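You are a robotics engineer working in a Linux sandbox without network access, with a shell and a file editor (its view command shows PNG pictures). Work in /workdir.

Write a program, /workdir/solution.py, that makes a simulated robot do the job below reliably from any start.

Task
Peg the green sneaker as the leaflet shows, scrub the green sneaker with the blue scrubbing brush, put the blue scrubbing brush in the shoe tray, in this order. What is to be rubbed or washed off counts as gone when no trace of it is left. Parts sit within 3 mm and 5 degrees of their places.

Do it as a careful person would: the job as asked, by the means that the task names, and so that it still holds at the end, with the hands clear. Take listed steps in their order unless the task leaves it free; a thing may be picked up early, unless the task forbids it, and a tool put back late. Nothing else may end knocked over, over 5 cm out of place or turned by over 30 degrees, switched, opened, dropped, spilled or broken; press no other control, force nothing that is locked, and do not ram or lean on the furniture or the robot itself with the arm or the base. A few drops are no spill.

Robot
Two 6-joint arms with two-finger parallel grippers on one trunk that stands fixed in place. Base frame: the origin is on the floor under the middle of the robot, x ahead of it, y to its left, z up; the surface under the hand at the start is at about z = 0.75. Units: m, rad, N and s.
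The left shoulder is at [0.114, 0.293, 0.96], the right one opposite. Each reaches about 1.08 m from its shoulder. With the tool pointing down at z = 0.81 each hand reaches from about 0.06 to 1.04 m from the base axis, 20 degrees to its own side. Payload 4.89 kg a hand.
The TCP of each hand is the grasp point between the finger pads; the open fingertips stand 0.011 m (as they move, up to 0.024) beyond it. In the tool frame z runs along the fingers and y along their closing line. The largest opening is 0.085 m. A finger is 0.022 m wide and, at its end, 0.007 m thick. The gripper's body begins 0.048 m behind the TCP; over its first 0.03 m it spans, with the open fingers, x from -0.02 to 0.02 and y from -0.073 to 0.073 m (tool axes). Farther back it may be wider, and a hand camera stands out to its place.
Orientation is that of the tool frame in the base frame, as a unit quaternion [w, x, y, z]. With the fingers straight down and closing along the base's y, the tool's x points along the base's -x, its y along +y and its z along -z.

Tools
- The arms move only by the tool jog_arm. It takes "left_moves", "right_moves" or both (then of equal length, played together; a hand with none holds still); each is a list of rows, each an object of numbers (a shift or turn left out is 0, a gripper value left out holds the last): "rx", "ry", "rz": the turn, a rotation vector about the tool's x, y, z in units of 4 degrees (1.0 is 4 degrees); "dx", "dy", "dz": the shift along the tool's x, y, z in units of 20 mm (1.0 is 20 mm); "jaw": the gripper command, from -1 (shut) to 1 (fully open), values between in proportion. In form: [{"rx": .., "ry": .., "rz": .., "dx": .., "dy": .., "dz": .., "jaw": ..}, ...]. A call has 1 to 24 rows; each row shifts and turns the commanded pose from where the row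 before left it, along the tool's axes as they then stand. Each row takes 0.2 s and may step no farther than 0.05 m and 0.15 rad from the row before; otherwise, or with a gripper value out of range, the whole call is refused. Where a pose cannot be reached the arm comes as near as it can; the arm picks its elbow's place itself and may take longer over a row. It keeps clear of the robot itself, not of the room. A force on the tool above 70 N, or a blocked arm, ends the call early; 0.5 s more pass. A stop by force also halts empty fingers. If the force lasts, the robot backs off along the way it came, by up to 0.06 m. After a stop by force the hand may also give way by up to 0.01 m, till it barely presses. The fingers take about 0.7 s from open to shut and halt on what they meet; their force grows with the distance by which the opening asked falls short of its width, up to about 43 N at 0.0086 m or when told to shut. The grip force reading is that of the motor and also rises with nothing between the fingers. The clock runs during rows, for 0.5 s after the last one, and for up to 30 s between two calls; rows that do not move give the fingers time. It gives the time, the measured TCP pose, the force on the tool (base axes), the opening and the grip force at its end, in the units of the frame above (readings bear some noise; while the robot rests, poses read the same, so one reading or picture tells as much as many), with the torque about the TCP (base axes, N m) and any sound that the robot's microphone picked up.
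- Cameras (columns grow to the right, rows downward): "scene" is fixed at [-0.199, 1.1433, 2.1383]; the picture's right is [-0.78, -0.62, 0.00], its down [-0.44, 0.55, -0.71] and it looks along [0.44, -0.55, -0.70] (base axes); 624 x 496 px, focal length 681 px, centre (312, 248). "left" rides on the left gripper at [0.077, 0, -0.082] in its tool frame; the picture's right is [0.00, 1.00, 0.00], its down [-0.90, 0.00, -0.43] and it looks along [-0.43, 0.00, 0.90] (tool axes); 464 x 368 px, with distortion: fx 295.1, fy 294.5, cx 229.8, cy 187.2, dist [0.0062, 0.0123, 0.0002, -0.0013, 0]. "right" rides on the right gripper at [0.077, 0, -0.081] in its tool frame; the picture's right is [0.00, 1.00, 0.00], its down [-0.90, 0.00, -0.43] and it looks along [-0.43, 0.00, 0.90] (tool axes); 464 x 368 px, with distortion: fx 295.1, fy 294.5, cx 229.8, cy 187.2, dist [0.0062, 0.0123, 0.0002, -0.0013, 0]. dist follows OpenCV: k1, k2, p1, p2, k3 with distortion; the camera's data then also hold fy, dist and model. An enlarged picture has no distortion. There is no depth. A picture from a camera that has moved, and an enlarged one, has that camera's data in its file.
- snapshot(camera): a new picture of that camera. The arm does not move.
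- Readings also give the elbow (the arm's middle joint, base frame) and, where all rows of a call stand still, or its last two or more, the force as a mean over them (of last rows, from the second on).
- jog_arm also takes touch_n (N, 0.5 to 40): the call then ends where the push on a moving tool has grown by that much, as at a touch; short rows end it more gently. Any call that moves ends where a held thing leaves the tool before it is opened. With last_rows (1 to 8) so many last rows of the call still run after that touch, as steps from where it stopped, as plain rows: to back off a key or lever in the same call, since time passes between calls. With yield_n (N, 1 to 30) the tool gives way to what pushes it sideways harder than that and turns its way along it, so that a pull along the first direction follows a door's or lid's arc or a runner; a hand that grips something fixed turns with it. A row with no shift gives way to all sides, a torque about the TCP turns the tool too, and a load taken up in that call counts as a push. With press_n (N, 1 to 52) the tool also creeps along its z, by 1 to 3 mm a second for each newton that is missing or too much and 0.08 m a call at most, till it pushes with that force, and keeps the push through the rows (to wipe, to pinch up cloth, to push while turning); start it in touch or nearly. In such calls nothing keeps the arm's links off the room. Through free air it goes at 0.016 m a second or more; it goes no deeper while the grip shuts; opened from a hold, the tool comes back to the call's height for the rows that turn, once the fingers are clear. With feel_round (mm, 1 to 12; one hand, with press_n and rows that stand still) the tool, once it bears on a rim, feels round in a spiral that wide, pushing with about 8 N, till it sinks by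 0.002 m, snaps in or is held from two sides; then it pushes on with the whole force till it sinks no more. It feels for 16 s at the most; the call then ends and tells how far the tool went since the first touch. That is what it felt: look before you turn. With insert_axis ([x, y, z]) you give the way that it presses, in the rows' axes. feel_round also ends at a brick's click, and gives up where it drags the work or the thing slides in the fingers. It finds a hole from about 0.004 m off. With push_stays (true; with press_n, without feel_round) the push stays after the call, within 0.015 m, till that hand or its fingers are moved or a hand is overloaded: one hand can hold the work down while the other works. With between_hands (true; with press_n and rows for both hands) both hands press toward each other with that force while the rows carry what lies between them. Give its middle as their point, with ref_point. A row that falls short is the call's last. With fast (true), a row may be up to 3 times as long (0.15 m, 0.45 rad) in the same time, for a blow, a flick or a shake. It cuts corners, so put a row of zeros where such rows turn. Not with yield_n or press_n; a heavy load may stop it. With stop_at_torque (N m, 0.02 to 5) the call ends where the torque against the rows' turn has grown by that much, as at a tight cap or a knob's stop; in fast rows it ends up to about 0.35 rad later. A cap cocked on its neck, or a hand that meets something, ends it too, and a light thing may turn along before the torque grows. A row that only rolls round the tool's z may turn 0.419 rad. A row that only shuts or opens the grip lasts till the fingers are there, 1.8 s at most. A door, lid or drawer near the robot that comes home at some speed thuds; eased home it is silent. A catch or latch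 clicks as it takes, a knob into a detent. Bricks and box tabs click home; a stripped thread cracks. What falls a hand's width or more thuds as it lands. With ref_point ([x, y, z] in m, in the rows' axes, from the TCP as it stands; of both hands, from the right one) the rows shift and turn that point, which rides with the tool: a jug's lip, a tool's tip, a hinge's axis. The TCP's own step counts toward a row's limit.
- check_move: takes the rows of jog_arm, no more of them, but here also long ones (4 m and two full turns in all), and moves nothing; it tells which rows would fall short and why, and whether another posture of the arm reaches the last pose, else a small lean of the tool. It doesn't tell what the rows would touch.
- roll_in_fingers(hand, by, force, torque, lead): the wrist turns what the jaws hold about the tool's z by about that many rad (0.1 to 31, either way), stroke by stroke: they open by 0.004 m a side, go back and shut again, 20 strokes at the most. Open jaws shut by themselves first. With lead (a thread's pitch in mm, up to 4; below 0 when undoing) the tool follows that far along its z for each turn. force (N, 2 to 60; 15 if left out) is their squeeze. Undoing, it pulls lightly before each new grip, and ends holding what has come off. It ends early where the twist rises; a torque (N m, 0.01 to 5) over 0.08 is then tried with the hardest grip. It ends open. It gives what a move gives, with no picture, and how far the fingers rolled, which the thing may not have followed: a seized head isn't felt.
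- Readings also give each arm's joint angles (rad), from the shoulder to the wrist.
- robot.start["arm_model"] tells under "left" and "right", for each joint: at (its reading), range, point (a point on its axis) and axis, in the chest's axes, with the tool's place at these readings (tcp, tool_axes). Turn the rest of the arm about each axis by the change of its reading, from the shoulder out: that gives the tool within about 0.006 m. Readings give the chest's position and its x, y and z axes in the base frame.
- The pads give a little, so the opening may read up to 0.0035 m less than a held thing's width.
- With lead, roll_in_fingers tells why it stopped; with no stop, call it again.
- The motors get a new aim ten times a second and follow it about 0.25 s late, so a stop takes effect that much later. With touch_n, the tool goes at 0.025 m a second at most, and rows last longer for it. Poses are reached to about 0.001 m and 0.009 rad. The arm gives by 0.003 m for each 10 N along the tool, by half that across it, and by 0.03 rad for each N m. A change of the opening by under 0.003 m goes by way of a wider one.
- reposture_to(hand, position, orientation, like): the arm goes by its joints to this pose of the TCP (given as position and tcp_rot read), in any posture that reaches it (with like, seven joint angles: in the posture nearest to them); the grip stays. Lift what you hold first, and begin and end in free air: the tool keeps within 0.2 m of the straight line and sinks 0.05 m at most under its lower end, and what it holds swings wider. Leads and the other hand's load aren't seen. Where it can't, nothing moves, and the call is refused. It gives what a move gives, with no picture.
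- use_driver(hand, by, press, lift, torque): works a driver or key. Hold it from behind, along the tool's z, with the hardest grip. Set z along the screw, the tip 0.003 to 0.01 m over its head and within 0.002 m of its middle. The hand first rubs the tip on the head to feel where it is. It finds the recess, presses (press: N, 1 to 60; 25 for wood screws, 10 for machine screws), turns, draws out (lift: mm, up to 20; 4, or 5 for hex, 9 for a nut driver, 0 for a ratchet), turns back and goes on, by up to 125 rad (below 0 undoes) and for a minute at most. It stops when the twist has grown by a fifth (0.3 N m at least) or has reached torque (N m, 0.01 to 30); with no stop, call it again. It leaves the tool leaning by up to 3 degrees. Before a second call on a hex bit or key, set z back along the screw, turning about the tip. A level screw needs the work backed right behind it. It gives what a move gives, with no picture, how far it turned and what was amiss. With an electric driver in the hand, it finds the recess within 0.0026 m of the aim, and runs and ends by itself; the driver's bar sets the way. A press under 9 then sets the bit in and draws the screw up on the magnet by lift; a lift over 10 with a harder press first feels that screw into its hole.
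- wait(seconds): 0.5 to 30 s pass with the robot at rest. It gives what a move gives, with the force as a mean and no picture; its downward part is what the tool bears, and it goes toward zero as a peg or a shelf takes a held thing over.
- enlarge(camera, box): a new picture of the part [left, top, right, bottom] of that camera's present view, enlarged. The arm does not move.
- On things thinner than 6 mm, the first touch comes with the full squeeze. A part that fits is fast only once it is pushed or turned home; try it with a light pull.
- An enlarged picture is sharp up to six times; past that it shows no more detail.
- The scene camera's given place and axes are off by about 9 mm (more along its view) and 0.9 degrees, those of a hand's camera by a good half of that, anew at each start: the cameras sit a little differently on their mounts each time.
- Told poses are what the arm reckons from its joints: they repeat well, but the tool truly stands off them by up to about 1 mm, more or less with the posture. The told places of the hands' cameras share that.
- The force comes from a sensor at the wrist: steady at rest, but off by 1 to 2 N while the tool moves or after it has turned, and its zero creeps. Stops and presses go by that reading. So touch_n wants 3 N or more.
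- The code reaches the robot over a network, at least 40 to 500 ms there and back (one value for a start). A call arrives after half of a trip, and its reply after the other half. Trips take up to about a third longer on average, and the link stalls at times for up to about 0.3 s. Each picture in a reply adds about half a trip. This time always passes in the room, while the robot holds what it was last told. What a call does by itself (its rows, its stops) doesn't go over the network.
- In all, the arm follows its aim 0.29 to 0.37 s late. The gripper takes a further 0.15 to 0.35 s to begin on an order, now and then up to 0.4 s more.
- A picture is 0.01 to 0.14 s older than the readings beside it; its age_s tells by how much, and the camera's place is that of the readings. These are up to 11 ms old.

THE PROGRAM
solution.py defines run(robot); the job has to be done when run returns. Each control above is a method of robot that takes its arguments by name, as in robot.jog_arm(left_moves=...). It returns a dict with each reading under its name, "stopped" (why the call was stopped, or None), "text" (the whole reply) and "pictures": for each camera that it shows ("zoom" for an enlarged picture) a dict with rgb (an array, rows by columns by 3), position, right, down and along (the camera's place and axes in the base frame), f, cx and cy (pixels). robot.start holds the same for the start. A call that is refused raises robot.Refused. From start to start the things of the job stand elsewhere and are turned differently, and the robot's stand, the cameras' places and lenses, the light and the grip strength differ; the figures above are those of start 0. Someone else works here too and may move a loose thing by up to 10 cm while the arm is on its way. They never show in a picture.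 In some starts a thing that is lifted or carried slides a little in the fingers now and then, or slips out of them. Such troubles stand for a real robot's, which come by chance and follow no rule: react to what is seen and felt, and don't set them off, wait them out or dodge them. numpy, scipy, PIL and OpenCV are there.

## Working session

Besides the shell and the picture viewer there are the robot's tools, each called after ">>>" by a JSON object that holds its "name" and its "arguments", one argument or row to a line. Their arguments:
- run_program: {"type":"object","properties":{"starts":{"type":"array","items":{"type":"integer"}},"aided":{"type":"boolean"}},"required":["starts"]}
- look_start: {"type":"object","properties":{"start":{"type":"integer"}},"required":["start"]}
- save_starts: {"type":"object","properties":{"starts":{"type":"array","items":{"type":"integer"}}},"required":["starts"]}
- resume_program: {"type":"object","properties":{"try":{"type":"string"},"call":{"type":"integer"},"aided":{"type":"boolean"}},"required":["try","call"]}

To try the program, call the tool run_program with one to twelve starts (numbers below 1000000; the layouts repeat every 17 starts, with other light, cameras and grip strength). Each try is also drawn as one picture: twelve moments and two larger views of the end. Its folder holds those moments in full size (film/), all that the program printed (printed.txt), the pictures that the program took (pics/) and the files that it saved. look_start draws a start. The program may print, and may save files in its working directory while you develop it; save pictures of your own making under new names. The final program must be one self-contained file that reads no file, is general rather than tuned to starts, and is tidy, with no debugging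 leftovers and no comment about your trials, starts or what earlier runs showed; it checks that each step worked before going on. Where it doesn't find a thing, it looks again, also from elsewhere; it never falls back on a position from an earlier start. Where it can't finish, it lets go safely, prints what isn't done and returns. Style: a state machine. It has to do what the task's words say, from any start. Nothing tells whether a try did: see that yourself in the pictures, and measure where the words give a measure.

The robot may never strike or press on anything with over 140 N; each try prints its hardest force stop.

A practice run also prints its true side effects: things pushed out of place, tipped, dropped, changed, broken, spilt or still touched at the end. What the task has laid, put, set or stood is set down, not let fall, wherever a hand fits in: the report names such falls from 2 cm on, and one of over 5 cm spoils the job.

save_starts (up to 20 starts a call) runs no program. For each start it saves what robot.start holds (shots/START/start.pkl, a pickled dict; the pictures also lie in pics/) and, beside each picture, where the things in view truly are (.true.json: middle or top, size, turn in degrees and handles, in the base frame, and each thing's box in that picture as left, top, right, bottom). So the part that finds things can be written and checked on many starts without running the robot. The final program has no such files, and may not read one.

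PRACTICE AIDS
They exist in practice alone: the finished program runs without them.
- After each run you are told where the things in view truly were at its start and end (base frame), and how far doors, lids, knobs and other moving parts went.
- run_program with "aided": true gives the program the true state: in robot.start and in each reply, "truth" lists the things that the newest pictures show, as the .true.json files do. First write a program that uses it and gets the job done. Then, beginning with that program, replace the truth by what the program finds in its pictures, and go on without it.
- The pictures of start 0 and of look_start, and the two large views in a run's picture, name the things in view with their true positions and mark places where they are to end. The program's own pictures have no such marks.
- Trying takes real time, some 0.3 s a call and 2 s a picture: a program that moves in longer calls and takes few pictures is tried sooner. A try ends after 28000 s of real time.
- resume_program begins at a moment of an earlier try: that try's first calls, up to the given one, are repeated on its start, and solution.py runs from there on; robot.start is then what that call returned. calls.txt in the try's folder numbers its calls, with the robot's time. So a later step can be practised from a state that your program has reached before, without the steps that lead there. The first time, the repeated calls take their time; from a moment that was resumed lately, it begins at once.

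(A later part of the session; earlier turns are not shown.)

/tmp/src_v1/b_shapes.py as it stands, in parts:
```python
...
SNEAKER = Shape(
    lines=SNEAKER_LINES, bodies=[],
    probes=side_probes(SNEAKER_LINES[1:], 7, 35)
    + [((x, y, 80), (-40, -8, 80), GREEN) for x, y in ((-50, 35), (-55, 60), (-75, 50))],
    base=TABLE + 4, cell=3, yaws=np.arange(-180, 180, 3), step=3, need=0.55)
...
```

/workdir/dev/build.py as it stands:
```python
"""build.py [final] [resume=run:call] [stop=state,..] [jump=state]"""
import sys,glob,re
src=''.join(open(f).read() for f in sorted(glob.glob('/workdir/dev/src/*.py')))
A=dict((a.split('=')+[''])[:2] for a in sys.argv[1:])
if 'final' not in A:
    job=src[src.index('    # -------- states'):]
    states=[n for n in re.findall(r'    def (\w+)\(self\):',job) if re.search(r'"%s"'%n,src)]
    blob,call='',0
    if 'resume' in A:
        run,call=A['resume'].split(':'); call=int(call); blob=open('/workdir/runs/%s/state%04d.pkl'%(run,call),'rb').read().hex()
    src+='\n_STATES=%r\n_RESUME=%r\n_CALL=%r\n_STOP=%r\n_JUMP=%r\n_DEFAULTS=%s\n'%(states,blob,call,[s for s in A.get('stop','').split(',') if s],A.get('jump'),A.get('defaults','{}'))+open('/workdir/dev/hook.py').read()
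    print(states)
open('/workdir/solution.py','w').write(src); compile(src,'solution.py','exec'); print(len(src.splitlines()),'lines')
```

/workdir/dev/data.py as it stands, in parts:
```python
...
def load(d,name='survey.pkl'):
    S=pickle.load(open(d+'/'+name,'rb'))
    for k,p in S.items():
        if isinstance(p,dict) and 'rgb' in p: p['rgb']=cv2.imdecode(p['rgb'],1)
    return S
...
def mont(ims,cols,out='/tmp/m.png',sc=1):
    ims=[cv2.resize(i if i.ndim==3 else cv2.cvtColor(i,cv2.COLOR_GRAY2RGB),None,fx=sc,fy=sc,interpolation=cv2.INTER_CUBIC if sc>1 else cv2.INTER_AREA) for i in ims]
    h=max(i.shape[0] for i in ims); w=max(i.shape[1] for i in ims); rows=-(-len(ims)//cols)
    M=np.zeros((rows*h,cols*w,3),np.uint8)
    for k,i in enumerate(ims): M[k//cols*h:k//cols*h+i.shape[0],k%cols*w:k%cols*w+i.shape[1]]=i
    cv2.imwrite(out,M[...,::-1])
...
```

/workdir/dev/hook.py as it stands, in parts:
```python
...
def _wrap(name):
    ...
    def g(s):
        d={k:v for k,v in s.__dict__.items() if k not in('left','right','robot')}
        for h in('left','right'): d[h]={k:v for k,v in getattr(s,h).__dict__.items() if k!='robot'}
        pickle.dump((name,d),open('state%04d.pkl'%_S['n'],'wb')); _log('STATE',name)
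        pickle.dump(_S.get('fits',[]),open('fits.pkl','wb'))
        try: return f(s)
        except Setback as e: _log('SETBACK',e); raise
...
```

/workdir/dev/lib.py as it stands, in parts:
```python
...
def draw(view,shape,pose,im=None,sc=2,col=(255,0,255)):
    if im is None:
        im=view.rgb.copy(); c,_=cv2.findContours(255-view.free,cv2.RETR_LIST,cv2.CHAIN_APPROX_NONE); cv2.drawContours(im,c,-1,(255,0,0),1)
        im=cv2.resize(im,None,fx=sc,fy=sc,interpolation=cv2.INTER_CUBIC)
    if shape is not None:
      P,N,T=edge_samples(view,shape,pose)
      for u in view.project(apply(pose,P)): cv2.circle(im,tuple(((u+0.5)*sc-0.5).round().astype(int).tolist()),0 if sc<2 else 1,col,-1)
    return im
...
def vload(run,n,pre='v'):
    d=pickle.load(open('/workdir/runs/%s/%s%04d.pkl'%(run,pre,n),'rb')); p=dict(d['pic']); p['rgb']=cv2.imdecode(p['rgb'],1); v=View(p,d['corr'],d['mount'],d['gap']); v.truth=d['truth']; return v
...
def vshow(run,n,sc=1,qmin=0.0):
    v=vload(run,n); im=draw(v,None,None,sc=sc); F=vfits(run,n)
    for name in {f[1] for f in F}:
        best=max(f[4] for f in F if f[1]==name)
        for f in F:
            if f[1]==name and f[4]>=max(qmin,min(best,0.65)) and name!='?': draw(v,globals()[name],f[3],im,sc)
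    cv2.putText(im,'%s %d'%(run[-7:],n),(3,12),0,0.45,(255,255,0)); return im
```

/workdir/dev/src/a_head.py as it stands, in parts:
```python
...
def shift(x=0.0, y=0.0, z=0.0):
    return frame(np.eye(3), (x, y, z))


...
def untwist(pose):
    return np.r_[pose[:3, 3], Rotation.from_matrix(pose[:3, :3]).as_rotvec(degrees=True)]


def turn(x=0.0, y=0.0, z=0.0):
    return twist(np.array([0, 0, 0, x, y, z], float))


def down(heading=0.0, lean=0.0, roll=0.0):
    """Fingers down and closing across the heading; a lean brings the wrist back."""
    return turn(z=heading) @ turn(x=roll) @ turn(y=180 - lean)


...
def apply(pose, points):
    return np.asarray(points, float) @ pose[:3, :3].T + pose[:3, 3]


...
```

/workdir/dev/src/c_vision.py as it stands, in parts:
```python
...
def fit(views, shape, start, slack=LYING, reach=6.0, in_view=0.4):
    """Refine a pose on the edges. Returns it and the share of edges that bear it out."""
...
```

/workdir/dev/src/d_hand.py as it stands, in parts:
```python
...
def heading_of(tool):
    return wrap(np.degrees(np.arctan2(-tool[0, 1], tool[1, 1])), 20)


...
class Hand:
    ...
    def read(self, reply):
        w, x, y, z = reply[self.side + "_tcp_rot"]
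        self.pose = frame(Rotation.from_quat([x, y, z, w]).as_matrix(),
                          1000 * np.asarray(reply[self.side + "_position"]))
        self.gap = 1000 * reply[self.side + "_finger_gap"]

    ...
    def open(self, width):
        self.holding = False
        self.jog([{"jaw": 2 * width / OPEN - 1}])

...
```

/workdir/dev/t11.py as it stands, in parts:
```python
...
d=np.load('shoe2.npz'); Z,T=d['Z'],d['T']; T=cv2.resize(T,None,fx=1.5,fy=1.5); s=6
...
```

```bash
cd /workdir/dev; sed -i "s/if k not in('left','right','robot')}/if k not in('left','right','robot') and not callable(v)}/" hook.py; python build.py stop=take_brush; python -c "import pyflakes"
```

```text
['survey', 'check_bars', 'take_bar', 'set_bar', 'check_sneaker', 'take_sneaker', 'lay_sneaker', 'check_pegs', 'take_peg', 'set_peg', 'take_brush', 'hand_over', 'scrub', 'inspect', 'stow']
1004 lines
Traceback (most recent call last):
  File "<string>", line 1, in <module>
    import pyflakes
ModuleNotFoundError: No module named 'pyflakes'
```

>>> {"name": "run_program", "arguments": {
  "starts": [43,45,53,38],
  "aided": true
}}

```text
start 43: the program ran to its end; ended at 163 s after 84 calls; force stops 0; side effects: green sneaker is still touched; picture: runs/021_start43/film.png
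truly, at the start (base frame, m): scrubbing cradle middle [0.551, 0.167, 0.779], turned -90.0 degrees; rest bar middle [0.727, 0.246, 0.763], turned -176.0 degrees; rest bar middle [0.795, 0.27, 0.763], turned 1.0 degrees; holding peg middle [0.847, 0.336, 0.802], turned -89.0 degrees; holding peg middle [0.847, 0.271, 0.802], turned -89.0 degrees; holding peg middle [0.848, 0.206, 0.802], turned -89.0 degrees; green sneaker middle [0.593, 0.52, 0.804], turned -1.0 degrees; blue scrubbing brush middle [0.539, -0.353, 0.765], turned -111.0 degrees; soap pump middle [0.649, -0.448, 0.912], slid to -0.0 (shut 0.0, open 0.01); pump top middle [0.648, -0.444, 0.823], turned -90.0 degrees; red water dipper middle [0.564, -0.599, 0.812], turned -113.0 degrees; soap pump bottle middle [0.648, -0.444, 0.813], turned -90.0 degrees; white spray cap middle [0.739, -0.482, 0.867], turned -102.0 degrees; white cleaner spray button middle [0.742, -0.439, 0.856], slid to -0.0 (shut 0.0, open 0.004); clear spray cap middle [0.742, -0.439, 0.848], turned -90.0 degrees; waterproofing spray can middle [0.739, -0.482, 0.805], turned -102.0 degrees
truly, at the end (base frame, m): scrubbing cradle middle [0.551, 0.167, 0.779], turned -90.0 degrees; rest bar middle [0.551, 0.115, 0.763], turned -90.0 degrees; rest bar middle [0.551, 0.267, 0.763], turned 91.0 degrees; holding peg middle [0.847, 0.336, 0.802], turned -89.0 degrees; holding peg middle [0.848, 0.271, 0.802], turned -89.0 degrees; holding peg middle [0.848, 0.206, 0.802], turned -89.0 degrees; green sneaker middle [0.552, 0.166, 0.866], turned -87.0 degrees; blue scrubbing brush middle [0.539, -0.353, 0.765], turned -111.0 degrees; shoe tray top [0.592, 0.52, 0.754], turned -91.0 degrees; soap pump middle [0.649, -0.448, 0.912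], slid to -0.0 (shut 0.0, open 0.01); black-bristled shoe brush middle [0.731, 0.069, 0.768], turned -108.0 degrees; pump top middle [0.648, -0.444, 0.823], turned -90.0 degrees; brass wire brush middle [0.722, -0.101, 0.76], turned -83.0 degrees; soap pump bottle middle [0.648, -0.444, 0.813], turned -90.0 degrees; red water dipper middle [0.564, -0.599, 0.812], turned -113.0 degrees; black detail brush middle [0.745, -0.124, 0.76], turned -85.0 degrees
truly, parts that move: soap pump slides from 0 (shut) to 10 (open) mm: -0 at the start, -0 to -0 on the way, -0 at the end; white cleaner spray button slides from 0 (shut) to 4 (open) mm: -0 at the start, -0 to -0 on the way, -0 at the end
lay_sneaker: what the hand holds isn't seen in it
lay_sneaker: what the hand holds isn't seen in it
Not done: lay_sneaker

start 45: the program ran to its end; ended at 108 s after 61 calls; force stops 0; side effects: none; picture: runs/021_start45/film.png
truly, at the start (base frame, m): scrubbing cradle middle [0.588, 0.075, 0.779], turned -90.0 degrees; rest bar middle [0.769, 0.173, 0.763], turned -3.0 degrees; rest bar middle [0.823, 0.17, 0.763], turned -3.0 degrees; holding peg middle [0.878, 0.231, 0.802], turned -93.0 degrees; holding peg middle [0.875, 0.167, 0.802], turned -93.0 degrees; holding peg middle [0.871, 0.102, 0.802], turned -93.0 degrees; green sneaker middle [0.652, 0.401, 0.804], turned 180.0 degrees; blue scrubbing brush middle [0.594, -0.424, 0.765], turned -86.0 degrees; new stud middle [0.578, 0.573, 0.776], turned -90.0 degrees; shoe tray middle [0.651, 0.402, 0.756], turned 90.0 degrees; new stud middle [0.632, 0.573, 0.776], turned -90.0 degrees; new stud middle [0.578, 0.627, 0.776], turned -90.0 degrees; stud block middle [0.605, 0.6, 0.759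], turned -90.0 degrees; new stud middle [0.632, 0.627, 0.776], turned -90.0 degrees
truly, at the end (base frame, m): scrubbing cradle middle [0.588, 0.075, 0.779], turned -90.0 degrees; rest bar middle [0.733, 0.174, 0.759], turned -2.0 degrees; rest bar middle [0.588, 0.024, 0.763], turned 90.0 degrees; holding peg middle [0.879, 0.232, 0.802], turned -93.0 degrees; holding peg middle [0.875, 0.167, 0.802], turned -93.0 degrees; holding peg middle [0.871, 0.102, 0.802], turned -93.0 degrees; green sneaker middle [0.652, 0.401, 0.804], turned 180.0 degrees; blue scrubbing brush middle [0.594, -0.424, 0.765], turned -86.0 degrees; peg board middle [0.824, 0.17, 0.763], turned -93.0 degrees; black-bristled shoe brush middle [0.781, -0.031, 0.768], turned -108.0 degrees; shoe tray middle [0.651, 0.402, 0.756], turned 90.0 degrees; soap pump middle [0.699, -0.548, 0.912], slid to -0.0 (shut 0.0, open 0.01); left black boot middle [0.976, -0.047, 0.835], turned 1.0 degrees; cradle leaflet middle [1.032, 0.323, 0.883], turned -89.0 degrees; pump top middle [0.698, -0.544, 0.823], turned -90.0 degrees; right red sneaker middle [0.735, -0.297, 0.801], turned -41.0 degrees
truly, parts that move: soap pump slides from 0 (shut) to 10 (open) mm: -0 at the start, -0 to -0 on the way, -0 at the end
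take_bar: the thing is no longer where it was seen
take_bar: the thing is no longer where it was seen
Not done: take_bar

start 53: the program ran to its end; ended at 131 s after 80 calls; force stops 0; side effects: green sneaker is still touched; picture: runs/021_start53/film.png
truly, at the start (base frame, m): scrubbing cradle middle [0.656, -0.026, 0.779], turned -92.0 degrees; rest bar middle [0.831, 0.07, 0.763], turned 0.0 degrees; rest bar middle [0.885, 0.07, 0.763], turned 0.0 degrees; holding peg middle [0.937, 0.135, 0.802], turned -90.0 degrees; holding peg middle [0.937, 0.07, 0.802], turned -90.0 degrees; holding peg middle [0.937, 0.005, 0.802], turned -90.0 degrees; green sneaker middle [0.71, 0.296, 0.804], turned 0.0 degrees; blue scrubbing brush middle [0.609, -0.554, 0.765], turned -101.0 degrees; new stud middle [0.628, 0.473, 0.776], turned -90.0 degrees; new stud middle [0.628, 0.527, 0.776], turned -90.0 degrees; new stud middle [0.682, 0.473, 0.776], turned -90.0 degrees; stud block middle [0.655, 0.5, 0.759], turned -90.0 degrees; new stud middle [0.682, 0.527, 0.776], turned -90.0 degrees; shoe tray middle [0.71, 0.295, 0.756], turned -90.0 degrees; black-bristled shoe brush middle [0.831, -0.131, 0.768], turned -108.0 degrees; rugby boot middle [0.67, 0.742, 0.859], turned -90.0 degrees
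truly, at the end (base frame, m): scrubbing cradle middle [0.655, -0.026, 0.779], turned -92.0 degrees; rest bar middle [0.654, -0.077, 0.763], turned 88.0 degrees; holding peg middle [0.937, 0.135, 0.802], turned -90.0 degrees; holding peg middle [0.937, 0.07, 0.802], turned -90.0 degrees; holding peg middle [0.937, 0.005, 0.802], turned -90.0 degrees; green sneaker middle [0.662, -0.026, 0.874], turned -92.0 degrees; blue scrubbing brush middle [0.609, -0.554, 0.765], turned -101.0 degrees; black-bristled shoe brush middle [0.831, -0.131, 0.768], turned -108.0 degrees; brass wire brush middle [0.822, -0.301, 0.76], turned -83.0 degrees; black detail brush middle [0.845, -0.324, 0.76], turned -85.0 degrees; right red sneaker middle [0.785, -0.397, 0.801], turned -41.0 degrees; peg board middle [0.885, 0.07, 0.763], turned -90.0 degrees; blue-bristled block brush middle [0.908, -0.317, 0.767], turned 170.0 degrees; soap pump middle [0.749, -0.648, 0.912], slid to -0.0 (shut 0.0, open 0.01); left black boot middle [1.026, -0.147, 0.835], turned 1.0 degrees; pump top middle [0.748, -0.644, 0.823], turned -90.0 degrees
truly, parts that move: soap pump slides from 0 (shut) to 10 (open) mm: -0 at the start, -0 to -0 on the way, -0 at the end
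lay_sneaker: what the hand holds isn't seen in it
lay_sneaker: what the hand holds isn't seen in it
Not done: lay_sneaker

start 38: the program ran to its end; ended at 81 s after 45 calls; force stops 0; side effects: cradle bar0 is still touched; picture: runs/021_start38/film.png
truly, at the start (base frame, m): scrubbing cradle middle [0.565, 0.015, 0.779], turned -90.0 degrees; rest bar middle [0.729, 0.118, 0.763], turned 0.0 degrees; rest bar middle [0.783, 0.118, 0.763], turned 0.0 degrees; holding peg middle [0.835, 0.183, 0.802], turned -90.0 degrees; holding peg middle [0.835, 0.118, 0.802], turned -90.0 degrees; holding peg middle [0.836, 0.053, 0.802], turned -90.0 degrees; green sneaker middle [0.593, 0.352, 0.804], turned 2.0 degrees; blue scrubbing brush middle [0.523, -0.496, 0.765], turned -111.0 degrees; shoe tray middle [0.593, 0.352, 0.756], turned -88.0 degrees; new stud middle [0.528, 0.523, 0.776], turned -90.0 degrees; new stud middle [0.582, 0.523, 0.776], turned -90.0 degrees; new stud middle [0.528, 0.577, 0.776], turned -90.0 degrees; stud block middle [0.555, 0.55, 0.759], turned -90.0 degrees; new stud middle [0.582, 0.577, 0.776], turned -90.0 degrees; worn stud middle [0.543, 0.713, 0.91], turned -90.0 degrees; worn stud middle [0.593, 0.713, 0.91], turned -90.0 degrees
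truly, at the end (base frame, m): scrubbing cradle middle [0.565, 0.015, 0.779], turned -90.0 degrees; rest bar middle [0.699, 0.117, 0.761], turned 0.0 degrees; rest bar middle [0.736, 0.117, 0.763], turned 1.0 degrees; holding peg middle [0.835, 0.183, 0.802], turned -90.0 degrees; holding peg middle [0.835, 0.118, 0.802], turned -90.0 degrees; holding peg middle [0.836, 0.053, 0.802], turned -90.0 degrees; green sneaker middle [0.593, 0.352, 0.804], turned 2.0 degrees; blue scrubbing brush middle [0.523, -0.496, 0.765], turned -111.0 degrees; peg board middle [0.784, 0.118, 0.763], turned -90.0 degrees; black-bristled shoe brush middle [0.731, -0.081, 0.768], turned -108.0 degrees; left black boot middle [0.926, -0.097, 0.835], turned 1.0 degrees; shoe tray middle [0.593, 0.352, 0.756], turned -88.0 degrees; cradle leaflet middle [0.982, 0.26, 0.883], turned -91.0 degrees; soap pump middle [0.649, -0.598, 0.912], slid to -0.0 (shut 0.0, open 0.01); right red sneaker middle [0.685, -0.347, 0.801], turned -41.0 degrees; pump top middle [0.648, -0.594, 0.823], turned -90.0 degrees
truly, parts that move: soap pump slides from 0 (shut) to 10 (open) mm: -0 at the start, -0 to -0 on the way, -0 at the end
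take_bar: the left hand met something on its way down
take_bar: the left hand met something on its way down
Not done: take_bar
```

```bash
cd /workdir/dev; ./lg 021_start38 16 | grep -v "fit PEG"; echo; ./lg 021_start45 33 | grep -v "fit PEG"; echo; ./lg 021_start43 72 | tail -14
```

```text
 16 25.9 jog l 5 [ 628.1 69.7 1017.3] F [-0.4,0.2,0.5] M [-0.06,-0.08,0.02] gap 0.0851 0.0 
 18 28.5 jog l 4 [ 531.4 80.7 1085.6] F [0.0,-0.6,-0.2] M [0.09,0.0,0.0] gap 0.0851 0.1 
 19 28.5 fit CRADLE (565.1 14.7 751.0 | yaw -90.0 tilt 0.1) q 1.00 d [-4.7 -0.9 1. 0.1 0. 0. ]
 19 28.5 fit BAR (562.0 118.5 755.0 | yaw 1.0 tilt 0.1) q 0.24 d [-3.1 3.9 -0. -0. 0. 1. ]
 19 28.5 fit BAR (559.7 -32.9 754.8 | yaw -2.0 tilt 0.1) q 0.35 d [-5.5 3.4 -0.1 0. 0. -2. ]
 19 28.5 STATE take_bar
 20 31.9 jog l 8 [841.6 170.2 997.3] F [-0.3,-0.3,0.3] M [0.05,-0.06,0.0] gap 0.0851 0.1 
 21 31.9 fit BAR (949.5 152.4 754.3 | yaw 102.8 tilt 0.0) q 0.51 d [ 0.3 -0.5 0.3 -0. 0. 0.8]
 21 31.9 fit BAR (783.5 117.2 753.9 | yaw 89.9 tilt 0.0) q 0.72 d [-0.3 0.5 -0.1 0. -0. -0.1]
 21 31.9 fit BAR (940.4 205.2 753.8 | yaw 114.7 tilt 0.0) q 0.50 d [ 0.2 2.7 -0.2 -0. -0. 2.7]
 21 31.9 fit BAR (961.6 209.1 754.0 | yaw 92.0 tilt 0.0) q 0.58 d [ 0.1 0.9 -0. -0. -0. -0. ]
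 22 35.0 jog l 1 -0.05882352941176472 [841.6 170.4 997. ] F [-0.3,0.0,0.6] M [0.01,-0.08,0.0] gap 0.0403 0.0 
 23 38.8 jog l 14 [781.5 149.6 864.7] F [-0.9,-2.3,-0.4] M [0.35,-0.13,-0.06] gap 0.0403 0.1 
 24 38.8 fit BAR (782.9 116.7 753.9 | yaw 90.2 tilt 0.0) q 0.82 d [-0.4 0.6 -0. -0. 0. 0.3]
 25 40.6 jog l 2 [780.5 149. 830.3] F [-0.8,-2.1,-0.1] M [0.3,-0.1,-0.04] gap 0.0403 0.1 
 26 43.3 jog l 9 {'touch_n': 5} [780.3 149. 789.7] F [-0.6,-0.4,0.9] M [0.04,-0.01,0.0] gap 0.0403 0.1 
 27 44.9 jog l 1 -1.0 [780.5 149. 790.1] F [1.3,0.0,0.7] M [-0.02,-0.01,0.03] gap 0.0301 28.6 
 28 47.0 jog l 6 [735.5 148.4 793.9] F [1.2,-0.4,-0.8] M [0.11,0.06,0.01] gap 0.0301 29.4 
 29 48.6 jog l 2 {'touch_n': 4.0} [735.7 148.4 790.6] F [0.4,0.0,1.1] M [0.03,0.02,0.0] gap 0.0301 28.8 row 2 (left touch 
 30 50.1 jog l 1 0.03529411764705892 [736. 148.4 790.5] F [1.8,0.0,0.3] M [-0.01,-0.07,0.01] gap 0.0445 0.1 
 31 51.9 jog l 4 [735.4 149.1 840.7] F [-0.4,0.7,0.4] M [-0.06,-0.07,-0.02] gap 0.0445 0.1 
 31 51.9 STATE take_bar
 32 55.8 jog l 15 [841.3 170.4 997.5] F [0.1,2.2,0.3] M [-0.35,-0.03,0.07] gap 0.0445 0.0 
 33 55.8 fit BAR (736.2 117.2 754.1 | yaw 90.7 tilt 0.0) q 0.81 d [-0.3 -0.2 0.1 -0. -0. 2.7]
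 34 58.4 jog l 1 -0.05882352941176472 [841.3 170.4 997.7] F [0.2,2.3,1.0] M [-0.35,0.0,0.06] gap 0.0403 0.1 
 35 62.3 jog l 15 [736.1 117.7 856.9] F [-0.3,0.3,0.5] M [-0.04,-0.04,-0.04] gap 0.0403 0.1 
 36 62.3 fit BAR (735.9 116.6 754.1 | yaw 90.6 tilt 0.0) q 0.81 d [-0.6 0.3 0. -0. -0. -0.1]
 37 64.2 jog l 2 [736.2 116.6 821.7] F [-0.1,0.4,0.5] M [-0.04,0.0,-0.02] gap 0.0403 0.1 
 38 66.7 jog l 9 {'touch_n': 5} [735.8 117.1 794.6] F [-0.1,-0.7,0.8] M [0.06,0.01,-0.01] gap 0.0403 0.2 row 8 (left touch 
 38 66.7 SETBACK the left hand met something on its way down
 38 66.7 STATE take_bar
 39 70.8 jog l 16 [842.1 170.3 997.1] F [0.1,2.0,0.7] M [-0.31,-0.03,0.06] gap 0.0403 0.1 
 40 70.8 fit BAR (736.3 116.8 753.9 | yaw 90.4 tilt 0.0) q 0.86 d [-0.7 -0.4 -0.1 -0. -0. 2.4]
 40 70.8 fit BAR (940.1 204.5 753.8 | yaw 114.8 tilt 0.0) q 0.51 d [-0.3 3.3 -0.2 -0. -0. 2.8]
 41 72.9 jog l 1 -0.05882352941176472 [842. 170.1 997.3] F [0.1,1.7,0.5] M [-0.26,-0.03,0.07] gap 0.0403 0.1 
 42 76.9 jog l 15 [736.5 116.7 856.5] F [-0.5,-0.4,-0.1] M [0.04,-0.06,0.0] gap 0.0403 0.0 
 43 76.9 fit BAR (736.1 116.5 754.1 | yaw 90.6 tilt 0.0) q 0.83 d [-0.3 0.3 0.2 -0. 0. 0.2]
 44 78.7 jog l 2 [736.3 116.7 821.7] F [-0.2,-0.3,-0.3] M [0.04,-0.04,0.0] gap 0.0403 0.0 
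 45 81.2 jog l 9 {'touch_n': 5} [736.6 116.8 794.4] F [-0.2,-0.1,1.1] M [0.04,0.07,0.0] gap 0.0403 0.8 row 8 (left touch 
 45 81.2 SETBACK the left hand met something on its way down
 45 81.2 END

 33 59.2 jog l 15 [776.2 173.4 855.9] F [0.4,-0.1,0.2] M [0.03,0.03,0.01] gap 0.04 0.0 
 34 59.2 fit BAR (776.0 172.7 752.3 | yaw 87.1 tilt 0.1) q 0.85 d [ 0. -0.2 -1.4 0. -0.1 0. ]
 35 61.0 jog l 2 [776.1 172.4 821.4] F [-0.3,-0.7,0.4] M [0.08,-0.03,0.01] gap 0.04 0.1 
 36 63.8 jog l 8 {'touch_n': 5} [776.4 172.8 783.8] F [-0.4,0.2,1.5] M [0.01,0.01,0.01] gap 0.0405 0.6 row 8 (left touch 
 37 65.5 jog l 1 -1.0 [776.2 172.7 784.7] F [-0.2,0.0,2.6] M [0.05,0.08,0.0] gap 0.03 42.5 
 38 66.9 jog l 2 [775.7 172.7 803.2] F [0.9,0.2,-1.9] M [-0.02,0.08,-0.02] gap 0.03 42.9 
 38 66.9 STATE set_bar
 39 72.2 jog l 22 [587.2 24.2 813.3] F [-4.8,2.5,-0.2] M [-0.41,-0.61,0.04] gap 0.03 42.6 
 40 72.2 in_hand BAR (588.3 24.8 780.4 | yaw -0.4 tilt 0.3) q 0.91 of 1 slid [ 0.9 0.5 -5.4 -0.1 0.2 -0. ]
 41 73.7 jog l 1 [587.1 24.4 803.4] F [-4.8,1.9,-0.7] M [-0.3,-0.61,0.05] gap 0.03 42.5 
 42 75.6 jog l 5 {'touch_n': 6} [586.8 24.2 785.2] F [0.4,-0.6,-0.4] M [0.06,0.06,0.0] gap 0.03 42.7 row 5 (left touch 
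 43 77.8 jog l 6 {'press_n': 12,'insert_axis': [0.01,-0.0,1.0]} [586.9 24.1 784.8] F [-3.3,1.3,11.2] M [0.14,0.25,-0.14] gap 0.03 42.6 
 44 80.2 jog l 1 0.03529411764705892 [586.9 23.9 784.8] F [0.1,-0.6,-0.1] M [0.08,0.0,-0.01] gap 0.044 0.1 
 45 81.9 jog l 4 [586.6 24. 831.1] F [0.4,-0.7,-0.6] M [0.11,0.04,-0.01] gap 0.044 0.0 
 45 81.9 STATE check_bars
 46 83.8 jog l 5 [ 604.9 74.1 1002. ] F [0.8,-0.2,0.0] M [0.05,0.09,-0.01] gap 0.044 0.0 
 47 83.8 fit CRADLE (588.1 75.5 747.8 | yaw -90.0 tilt 0.2) q 0.91 d [-0.1 -0. -2.2 0.2 0.2 0. ]
 47 83.8 fit CRADLE (588.1 75.5 747.8 | yaw -90.0 tilt 0.2) q 0.91 d [-0.1 -4. -2.2 0.2 0.2 0. ]
 47 83.8 fit BAR (583.9 174.8 752.1 | yaw 2.7 tilt 0.2) q 0.10 d [-4.1 -0.7 -0. -0. 0. 2.7]
 47 83.8 fit BAR (589.1 24.8 751.7 | yaw 0.2 tilt 0.2) q 0.79 d [ 1. 0.2 -0.1 0. 0. 0.2]
 47 83.8 STATE take_bar
 48 86.7 jog l 6 [841.2 167.5 995.1] F [1.2,-1.0,0.3] M [0.12,0.15,-0.02] gap 0.044 0.0 
 49 86.7 fit BAR (734.4 173.6 753.6 | yaw 87.8 tilt 0.0) q 0.58 d [-0.9 0. -0.4 -0. 0. -0.2]
 50 89.3 jog l 4 [ 748.7 175.9 1058.5] F [2.6,-0.9,-0.3] M [0.17,0.32,-0.03] gap 0.044 0.1 
 51 89.3 fit BAR (691.4 83.1 754.0 | yaw 44.0 tilt 0.0) q 0.55 d [-0.7 0.9 -0. -0. 0. -2. ]
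 51 89.3 fit BAR (732.7 175.2 753.7 | yaw 87.2 tilt 0.0) q 0.76 d [-0.8 0.3 -0.3 0. -0. -0.8]
 51 89.3 fit BAR (680.5 97.2 753.9 | yaw 25.7 tilt 0.0) q 0.53 d [ 0.3 0.6 -0.1 0. 0. 1.7]
 52 92.0 jog l 1 -0.05882352941176472 [ 748.8 175.6 1058.9] F [2.6,-1.0,-1.5] M [0.17,0.32,-0.05] gap 0.04 0.0 
 53 95.2 jog l 11 [733.2 174.7 854.7] F [6.3,-1.9,-0.8] M [0.32,0.8,-0.06] gap 0.04 0.0 
 54 95.2 fit BAR (733.8 175.0 753.5 | yaw 87.5 tilt 0.0) q 0.42 d [-0.2 -1.2 -0.2 -0. -0. 0.3]
 54 95.2 SETBACK the thing is no longer where it was seen
 54 95.2 STATE take_bar
 55 100.0 jog l 15 [841.3 168.6 997.3] F [0.8,-0.7,0.2] M [0.08,0.1,-0.03] gap 0.04 0.1 
 56 100.0 fit BAR (734.5 173.9 753.4 | yaw 87.9 tilt 0.0) q 0.59 d [-0.6 -0.1 -0.6 -0. 0. -0.1]
 57 102.6 jog l 4 [ 748.3 176.2 1060.2] F [2.6,-0.9,-0.6] M [0.17,0.31,-0.04] gap 0.04 0.1 
 58 102.6 fit BAR (691.2 82.8 753.9 | yaw 44.0 tilt 0.0) q 0.55 d [-1. 0.8 -0.1 -0. -0. -2. ]
 58 102.6 fit BAR (732.6 174.9 753.6 | yaw 87.2 tilt 0.0) q 0.76 d [ 0.4 -1.1 -0.4 0. -0. -0.8]
 58 102.6 fit BAR (680.8 97.1 754.0 | yaw 25.4 tilt 0.0) q 0.53 d [0.5 0.4 0. 0. 0. 1.4]
 59 104.7 jog l 1 -0.05882352941176472 [ 748.2 175.9 1060.4] F [2.6,-0.5,-0.5] M [0.09,0.33,-0.03] gap 0.04 0.1 
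 60 107.8 jog l 11 [732.7 174.1 856. ] F [5.4,-2.0,-0.6] M [0.34,0.69,-0.06] gap 0.04 0.1 
 61 107.8 fit BAR (733.7 175.0 753.3 | yaw 87.5 tilt 0.0) q 0.42 d [ 0.2 -1.1 -0.3 -0. -0. 0.2]
 61 107.8 SETBACK the thing is no longer where it was seen
 61 107.8 END

 74 140.2 STATE take_sneaker
 75 142.8 jog l 1 1.0 [ 580.1 426.7 1120.1] F [0.5,-0.5,-1.2] M [0.1,0.03,-0.05] gap 0.0851 0.0 
 76 145.0 jog l 6 [672.1 471.5 928.5] F [0.5,-0.5,-0.6] M [0.05,0.09,0.0] gap 0.0851 0.2 
 77 145.0 fit SNEAKER (592.8 519.3 754.6 | yaw -1.3 tilt 0.1) q 0.82 d [-0.2 0.1 0. -0. -0. -0.1]
 78 147.3 jog l 3 [672.2 471.8 877.3] F [0.1,-0.2,-0.7] M [0.02,0.02,0.0] gap 0.0851 0.1 
 79 150.7 jog l 12 {'touch_n': 5} [672.1 471.5 817.9] F [-0.1,0.0,-0.1] M [0.02,-0.01,0.01] gap 0.0851 0.1 
 80 153.2 jog l 1 -1.0 [672.3 470.7 818.9] F [1.2,0.2,4.1] M [0.05,0.0,0.0] gap 0.071 20.3 
 81 154.9 jog l 3 [672.3 470.5 837.5] F [0.5,-0.1,-5.0] M [-0.01,-0.29,0.03] gap 0.0696 17.8 
 81 154.9 STATE lay_sneaker
 82 160.7 jog l 24 [507.5 84.8 891.5] F [0.7,-1.3,-4.6] M [-0.12,0.03,-0.1] gap 0.0688 21.4 
 83 160.7 SETBACK what the hand holds isn't seen in it
 83 160.7 STATE lay_sneaker
 84 160.7 SETBACK what the hand holds isn't seen in it
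 84 160.7 END
```

```bash
cd /workdir/dev; ./lg 021_start45 15 32| grep "fit BAR"; cat > /tmp/a.py <<'E'
exec(open('/workdir/dev/lib.py').read())
ims=[vshow(r,n,1,0.5) for r,n in (('021_start38',21),('021_start45',19),('021_start45',49),('021_start45',54),('021_start43',83),('021_start53',79))]
ims=[vload(r,n).rgb for r,n in (('021_start38',21),('021_start45',19),('021_start45',49),('021_start45',54))]+ims[4:]
mont(ims,3)
E
python /tmp/a.py
```

```text
 17 26.1 fit BAR (584.0 174.7 751.9 | yaw 2.6 tilt 0.2) q 0.18 d [-4.1 -0.8 0. -0. -0. 2.6]
 17 26.1 fit BAR (583.1 24.3 751.9 | yaw -1.4 tilt 0.2) q 0.12 d [-4.9 -0.1 -0.1 0. 0. -1.4]
 19 28.9 fit BAR (949.0 209.6 753.6 | yaw 29.9 tilt 0.1) q 0.50 d [ 0.9 -1.5 -0.4 0. 0.1 -0.1]
 19 28.9 fit BAR (822.3 170.2 753.5 | yaw 86.7 tilt 0.0) q 0.86 d [ 0.1 0.7 -0.5 0. -0. 0.7]
 19 28.9 fit BAR (960.8 192.8 754.0 | yaw 52.9 tilt 0.0) q 0.61 d [-2.2 -1.6 0. -0. -0. 2.9]
 22 35.6 fit BAR (823.2 170.2 752.2 | yaw 86.8 tilt 0.1) q 0.80 d [ 0.1 -0.9 -1.3 -0. -0.1 0. ]
 31 52.4 fit BAR (775.9 172.7 753.7 | yaw 87.0 tilt 0.0) q 0.84 d [-0.3 0.6 -0.3 0. -0. -1. ]
 31 52.4 fit BAR (786.4 64.8 754.0 | yaw 103.7 tilt 0.0) q 0.57 d [-0.1 0.6 0. 0. 0. -0.3]
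 31 52.4 fit BAR (912.5 201.6 753.9 | yaw 77.0 tilt 0.0) q 0.51 d [ 0. 0.5 -0.1 0. 0. -1. ]
 31 52.4 fit BAR (763.6 171.8 754.0 | yaw 99.7 tilt 0.0) q 0.53 d [ 0.5 0.8 0. -0. -0. -2.3]
```

View /tmp/m.png

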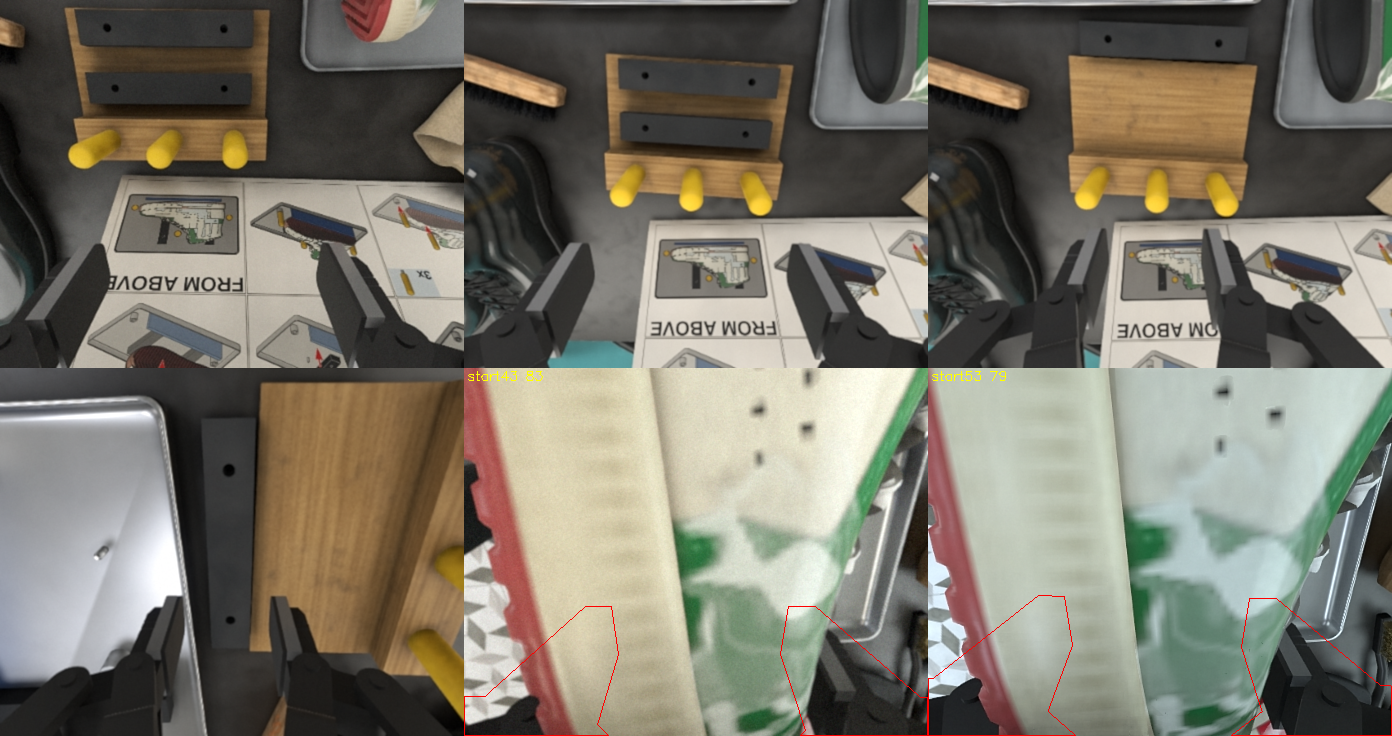

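```bash
cd /workdir/dev; cat > /tmp/a.py <<'E'
exec(open('/workdir/dev/lib.py').read())
SNEAKER_GRIP = shift(80, -46, 64) @ turn(x=3) @ down(-4)
ims=[]
for r,n in (('021_start43',83),('021_start53',79)):
    v=vload(r,n); t=[x for x in v.truth if 'sneaker' in x['name']]; print(t, v.tool[:3,3],heading_of(v.tool))
    best=max((fit([v],SNEAKER,v.tool@turn(y=p)@inv(SNEAKER_GRIP),(8,3,5,4,8,4),5.0,0.05) for p in (0,-4,4,-8,8)),key=lambda e:e[1])
    print(best[1],untwist(best[0]),apply(best[0],(0,0,50)),untwist(inv(SNEAKER_GRIP@inv(v.tool)@best[0])))
    ims.append(draw(v,SNEAKER,best[0],sc=1.5))
mont(ims,2)
E
python /tmp/a.py; cat t11.py | head -40; python -c "
import numpy as np; d=np.load('/workdir/dev/shoe2.npz'); print({k:d[k].shape for k in d})"
```

```text
[{'name': 'green sneaker', 'centre': [0.552, 0.166, 0.866], 'size': [0.297, 0.108, 0.162], 'yaw': -87.0, 'tilt': 93, 'foot_top_z': [0.786, 0.947]}] [507.41  85.17 891.02] -93.72047437107264
0.851063829787234 [551.28 158.41 817.83  -6.47  -2.99 -86.11] [553.06 163.76 867.51] [-5.59  1.57  9.33  2.03  5.79 -3.51]
[{'name': 'green sneaker', 'centre': [0.662, -0.026, 0.873], 'size': [0.297, 0.108, 0.162], 'yaw': -92.0, 'tilt': 91, 'foot_top_z': [0.806, 0.941]}] [ 610.19 -106.02  889.85] -95.81266162368135
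0.7872340425531915 [659.93 -26.98 823.24  -0.75   1.96 -91.91] [661.42 -27.67 873.22] [ 0.43 -1.46  2.6   1.6  -0.64  0.11]
from data import *
d=np.load('shoe2.npz'); Z,T=d['Z'],d['T']; T=cv2.resize(T,None,fx=1.5,fy=1.5); s=6
Z2=cv2.resize(Z,T.shape[1::-1],interpolation=cv2.INTER_CUBIC)
q=np.floor(Z2/5); e=(q!=np.roll(q,1,0))|(q!=np.roll(q,1,1)); T[e]=(255,0,255)
for x in range(-150,155,10):
    for y in range(-80,90,10):
        u,v=(x+155)*s,(90-y)*s; cv2.circle(T,(u,v),2,(0,0,255),-1); cv2.putText(T,'%d'%round(Z[90-y,x+155]-754),(u+3,v-3),0,0.42,(0,0,0))
    cv2.putText(T,str(x),((x+155)*s-12,14),0,0.5,(255,255,0))
for y in range(-80,90,10): cv2.putText(T,str(y),(0,(90-y)*s+4),0,0.5,(255,255,0))
cv2.imwrite('/tmp/m.png',T[...,::-1])
{'Z': (180, 310), 'T': (720, 1240, 3), 'Zr': (180, 310)}
```

View /tmp/m.png

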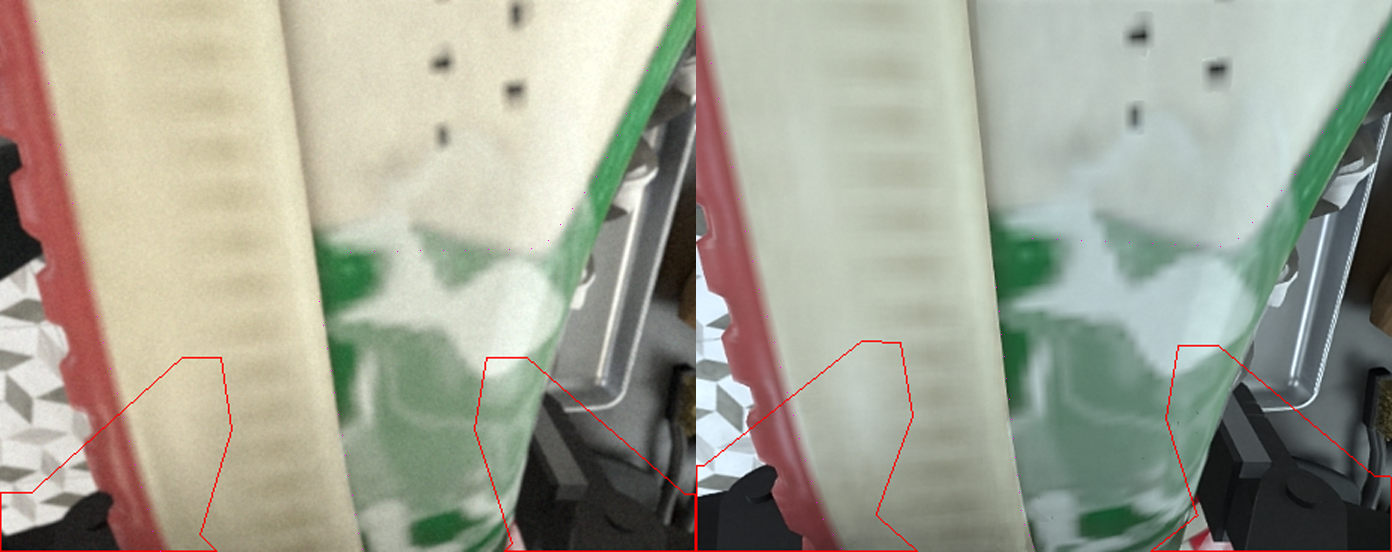

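```bash
cd /workdir/dev; cat u2.py; cat data.py | head -30
```

```text
from lib import *
C=cals()
what=sys.argv[1]
spec={'cradle':(CRADLE,'scrubbing cradle',0,['o1','c0','c1','c2'],'l',250),'sneaker':(SNEAKER,'green sneaker',0,['o0','s0','sz','s1','s2','s4','s6'],'l',200),'bar':(BAR,'rest bar',90,['o0','o1','r0','r1','r2'],'l',130),
 'peg':(PEG,'holding peg',0,['o0','o1','r0','r1','r2'],'l',150),'brush':(BRUSH,'blue scrubbing brush',0,['b0','b1','b2','b3','b5'],'r',200),'tray':(TRAY,'shoe tray',90,['o0','s0','s3'],'l',150)}[what]
shape,name,dy,keys,h,span=spec; ims=[]; Q={}; FF={}
for d in SUR:
    S=load(d); T=[tpose(t,shape.base,dy) for t in things(S,name)]; out=[]; t0=time.time()
    for k in keys:
        v=mk(S[k],C[d][h]); c=T[0]@shift(20,-30,0)
        R=search(v,shape,c,span,4 if len(T)==1 else 6); F=sorted([fit([v],shape,r) for r in R],key=lambda e:-e[1])
        s=k+':'
        for t in T:
            g=[f for f in F if apart(f[0],t)<12 and (what=='peg' or abs(wrap(yaw_of(f[0])-yaw_of(t),0,180 if what in('bar','tray') else 360))<10)]
            if g: e=untwist(inv(t)@g[0][0]); s+='(%.1f,%.1f,%.1f|%.1f q%.2f)'%(*e[:3],0 if what=='peg' else wrap(yaw_of(g[0][0])-yaw_of(t),0,180),g[0][1])
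            else: s+='(MISS)'
            Q.setdefault(k,[]).append(np.r_[e[:2],0 if what=='peg' else wrap(yaw_of(g[0][0])-yaw_of(t),0,180),g[0][1]] if g else [np.nan]*4)
        bad=[f[1] for f in F if all(apart(f[0],t)>=20 for t in T)]
        if bad: s+='f%.2f'%max(bad); FF[k]=max(FF.get(k,0),max(bad))
        out.append(s)
        if d in (SUR[0],SUR[3]) and len(keys)<6 or d==SUR[3]:
            im=draw(v,None,None,sc=1.3)
            for f in F: draw(v,shape,f[0],im,1.3,(255,0,255) if f[1]>shape.need else (0,255,255))
            ims.append(im)
    if len(sys.argv)>2: print(d[-2:],' '.join(out),'%.1fs'%((time.time()-t0)/len(keys)))
mont(ims,3)

for k,q in Q.items():
    q=np.array(q); print(what,k,'miss',np.isnan(q[:,0]).sum(),'mean',np.nanmean(q,0),'maxabs',np.nanmax(abs(q[:,:3]),0),'minq %.2f'%np.nanmin(q[:,3]),'false %.2f'%FF.get(k,0))
import pickle,glob,cv2,numpy as np
def load(d,name='survey.pkl'):
    S=pickle.load(open(d+'/'+name,'rb'))
    for k,p in S.items():
        if isinstance(p,dict) and 'rgb' in p: p['rgb']=cv2.imdecode(p['rgb'],1)
    return S
SUR=sorted(glob.glob('/workdir/runs/012_start*'))
def mont(ims,cols,out='/tmp/m.png',sc=1):
    ims=[cv2.resize(i if i.ndim==3 else cv2.cvtColor(i,cv2.COLOR_GRAY2RGB),None,fx=sc,fy=sc,interpolation=cv2.INTER_CUBIC if sc>1 else cv2.INTER_AREA) for i in ims]
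    h=max(i.shape[0] for i in ims); w=max(i.shape[1] for i in ims); rows=-(-len(ims)//cols)
    M=np.zeros((rows*h,cols*w,3),np.uint8)
    for k,i in enumerate(ims): M[k//cols*h:k//cols*h+i.shape[0],k%cols*w:k%cols*w+i.shape[1]]=i
    cv2.imwrite(out,M[...,::-1])
def things(S,n): return sorted([t for t in S['truth'] if t['name']==n],key=lambda t:t['centre'][0])
def scatter(x,y,c,xr,yr,s=5,step=10):
    im=np.full((int((yr[1]-yr[0])*s),int((xr[1]-xr[0])*s),3),255,np.uint8)
    for g in range(int(np.ceil(xr[0]/step))*step,int(xr[1]),step):
        u=int((g-xr[0])*s); im[:,u]=215
        if g%(2*step)==0: cv2.putText(im,str(g),(u+2,12),0,0.4,(0,0,0))
    for g in range(int(np.ceil(yr[0]/step))*step,int(yr[1]),step):
        v=min(int((yr[1]-g)*s),len(im)-1); im[v]=215; cv2.putText(im,str(g),(2,v-2),0,0.4,(0,0,0))
    col=cv2.applyColorMap((255*(c-c.min())/(np.ptp(c)+1e-9)).astype(np.uint8)[:,None],cv2.COLORMAP_JET)[:,0,::-1]
    for a,b,k in zip(x,y,col): cv2.circle(im,(int((a-xr[0])*s),int((yr[1]-b)*s)),1,tuple(map(int,k)),-1)
    return im
```

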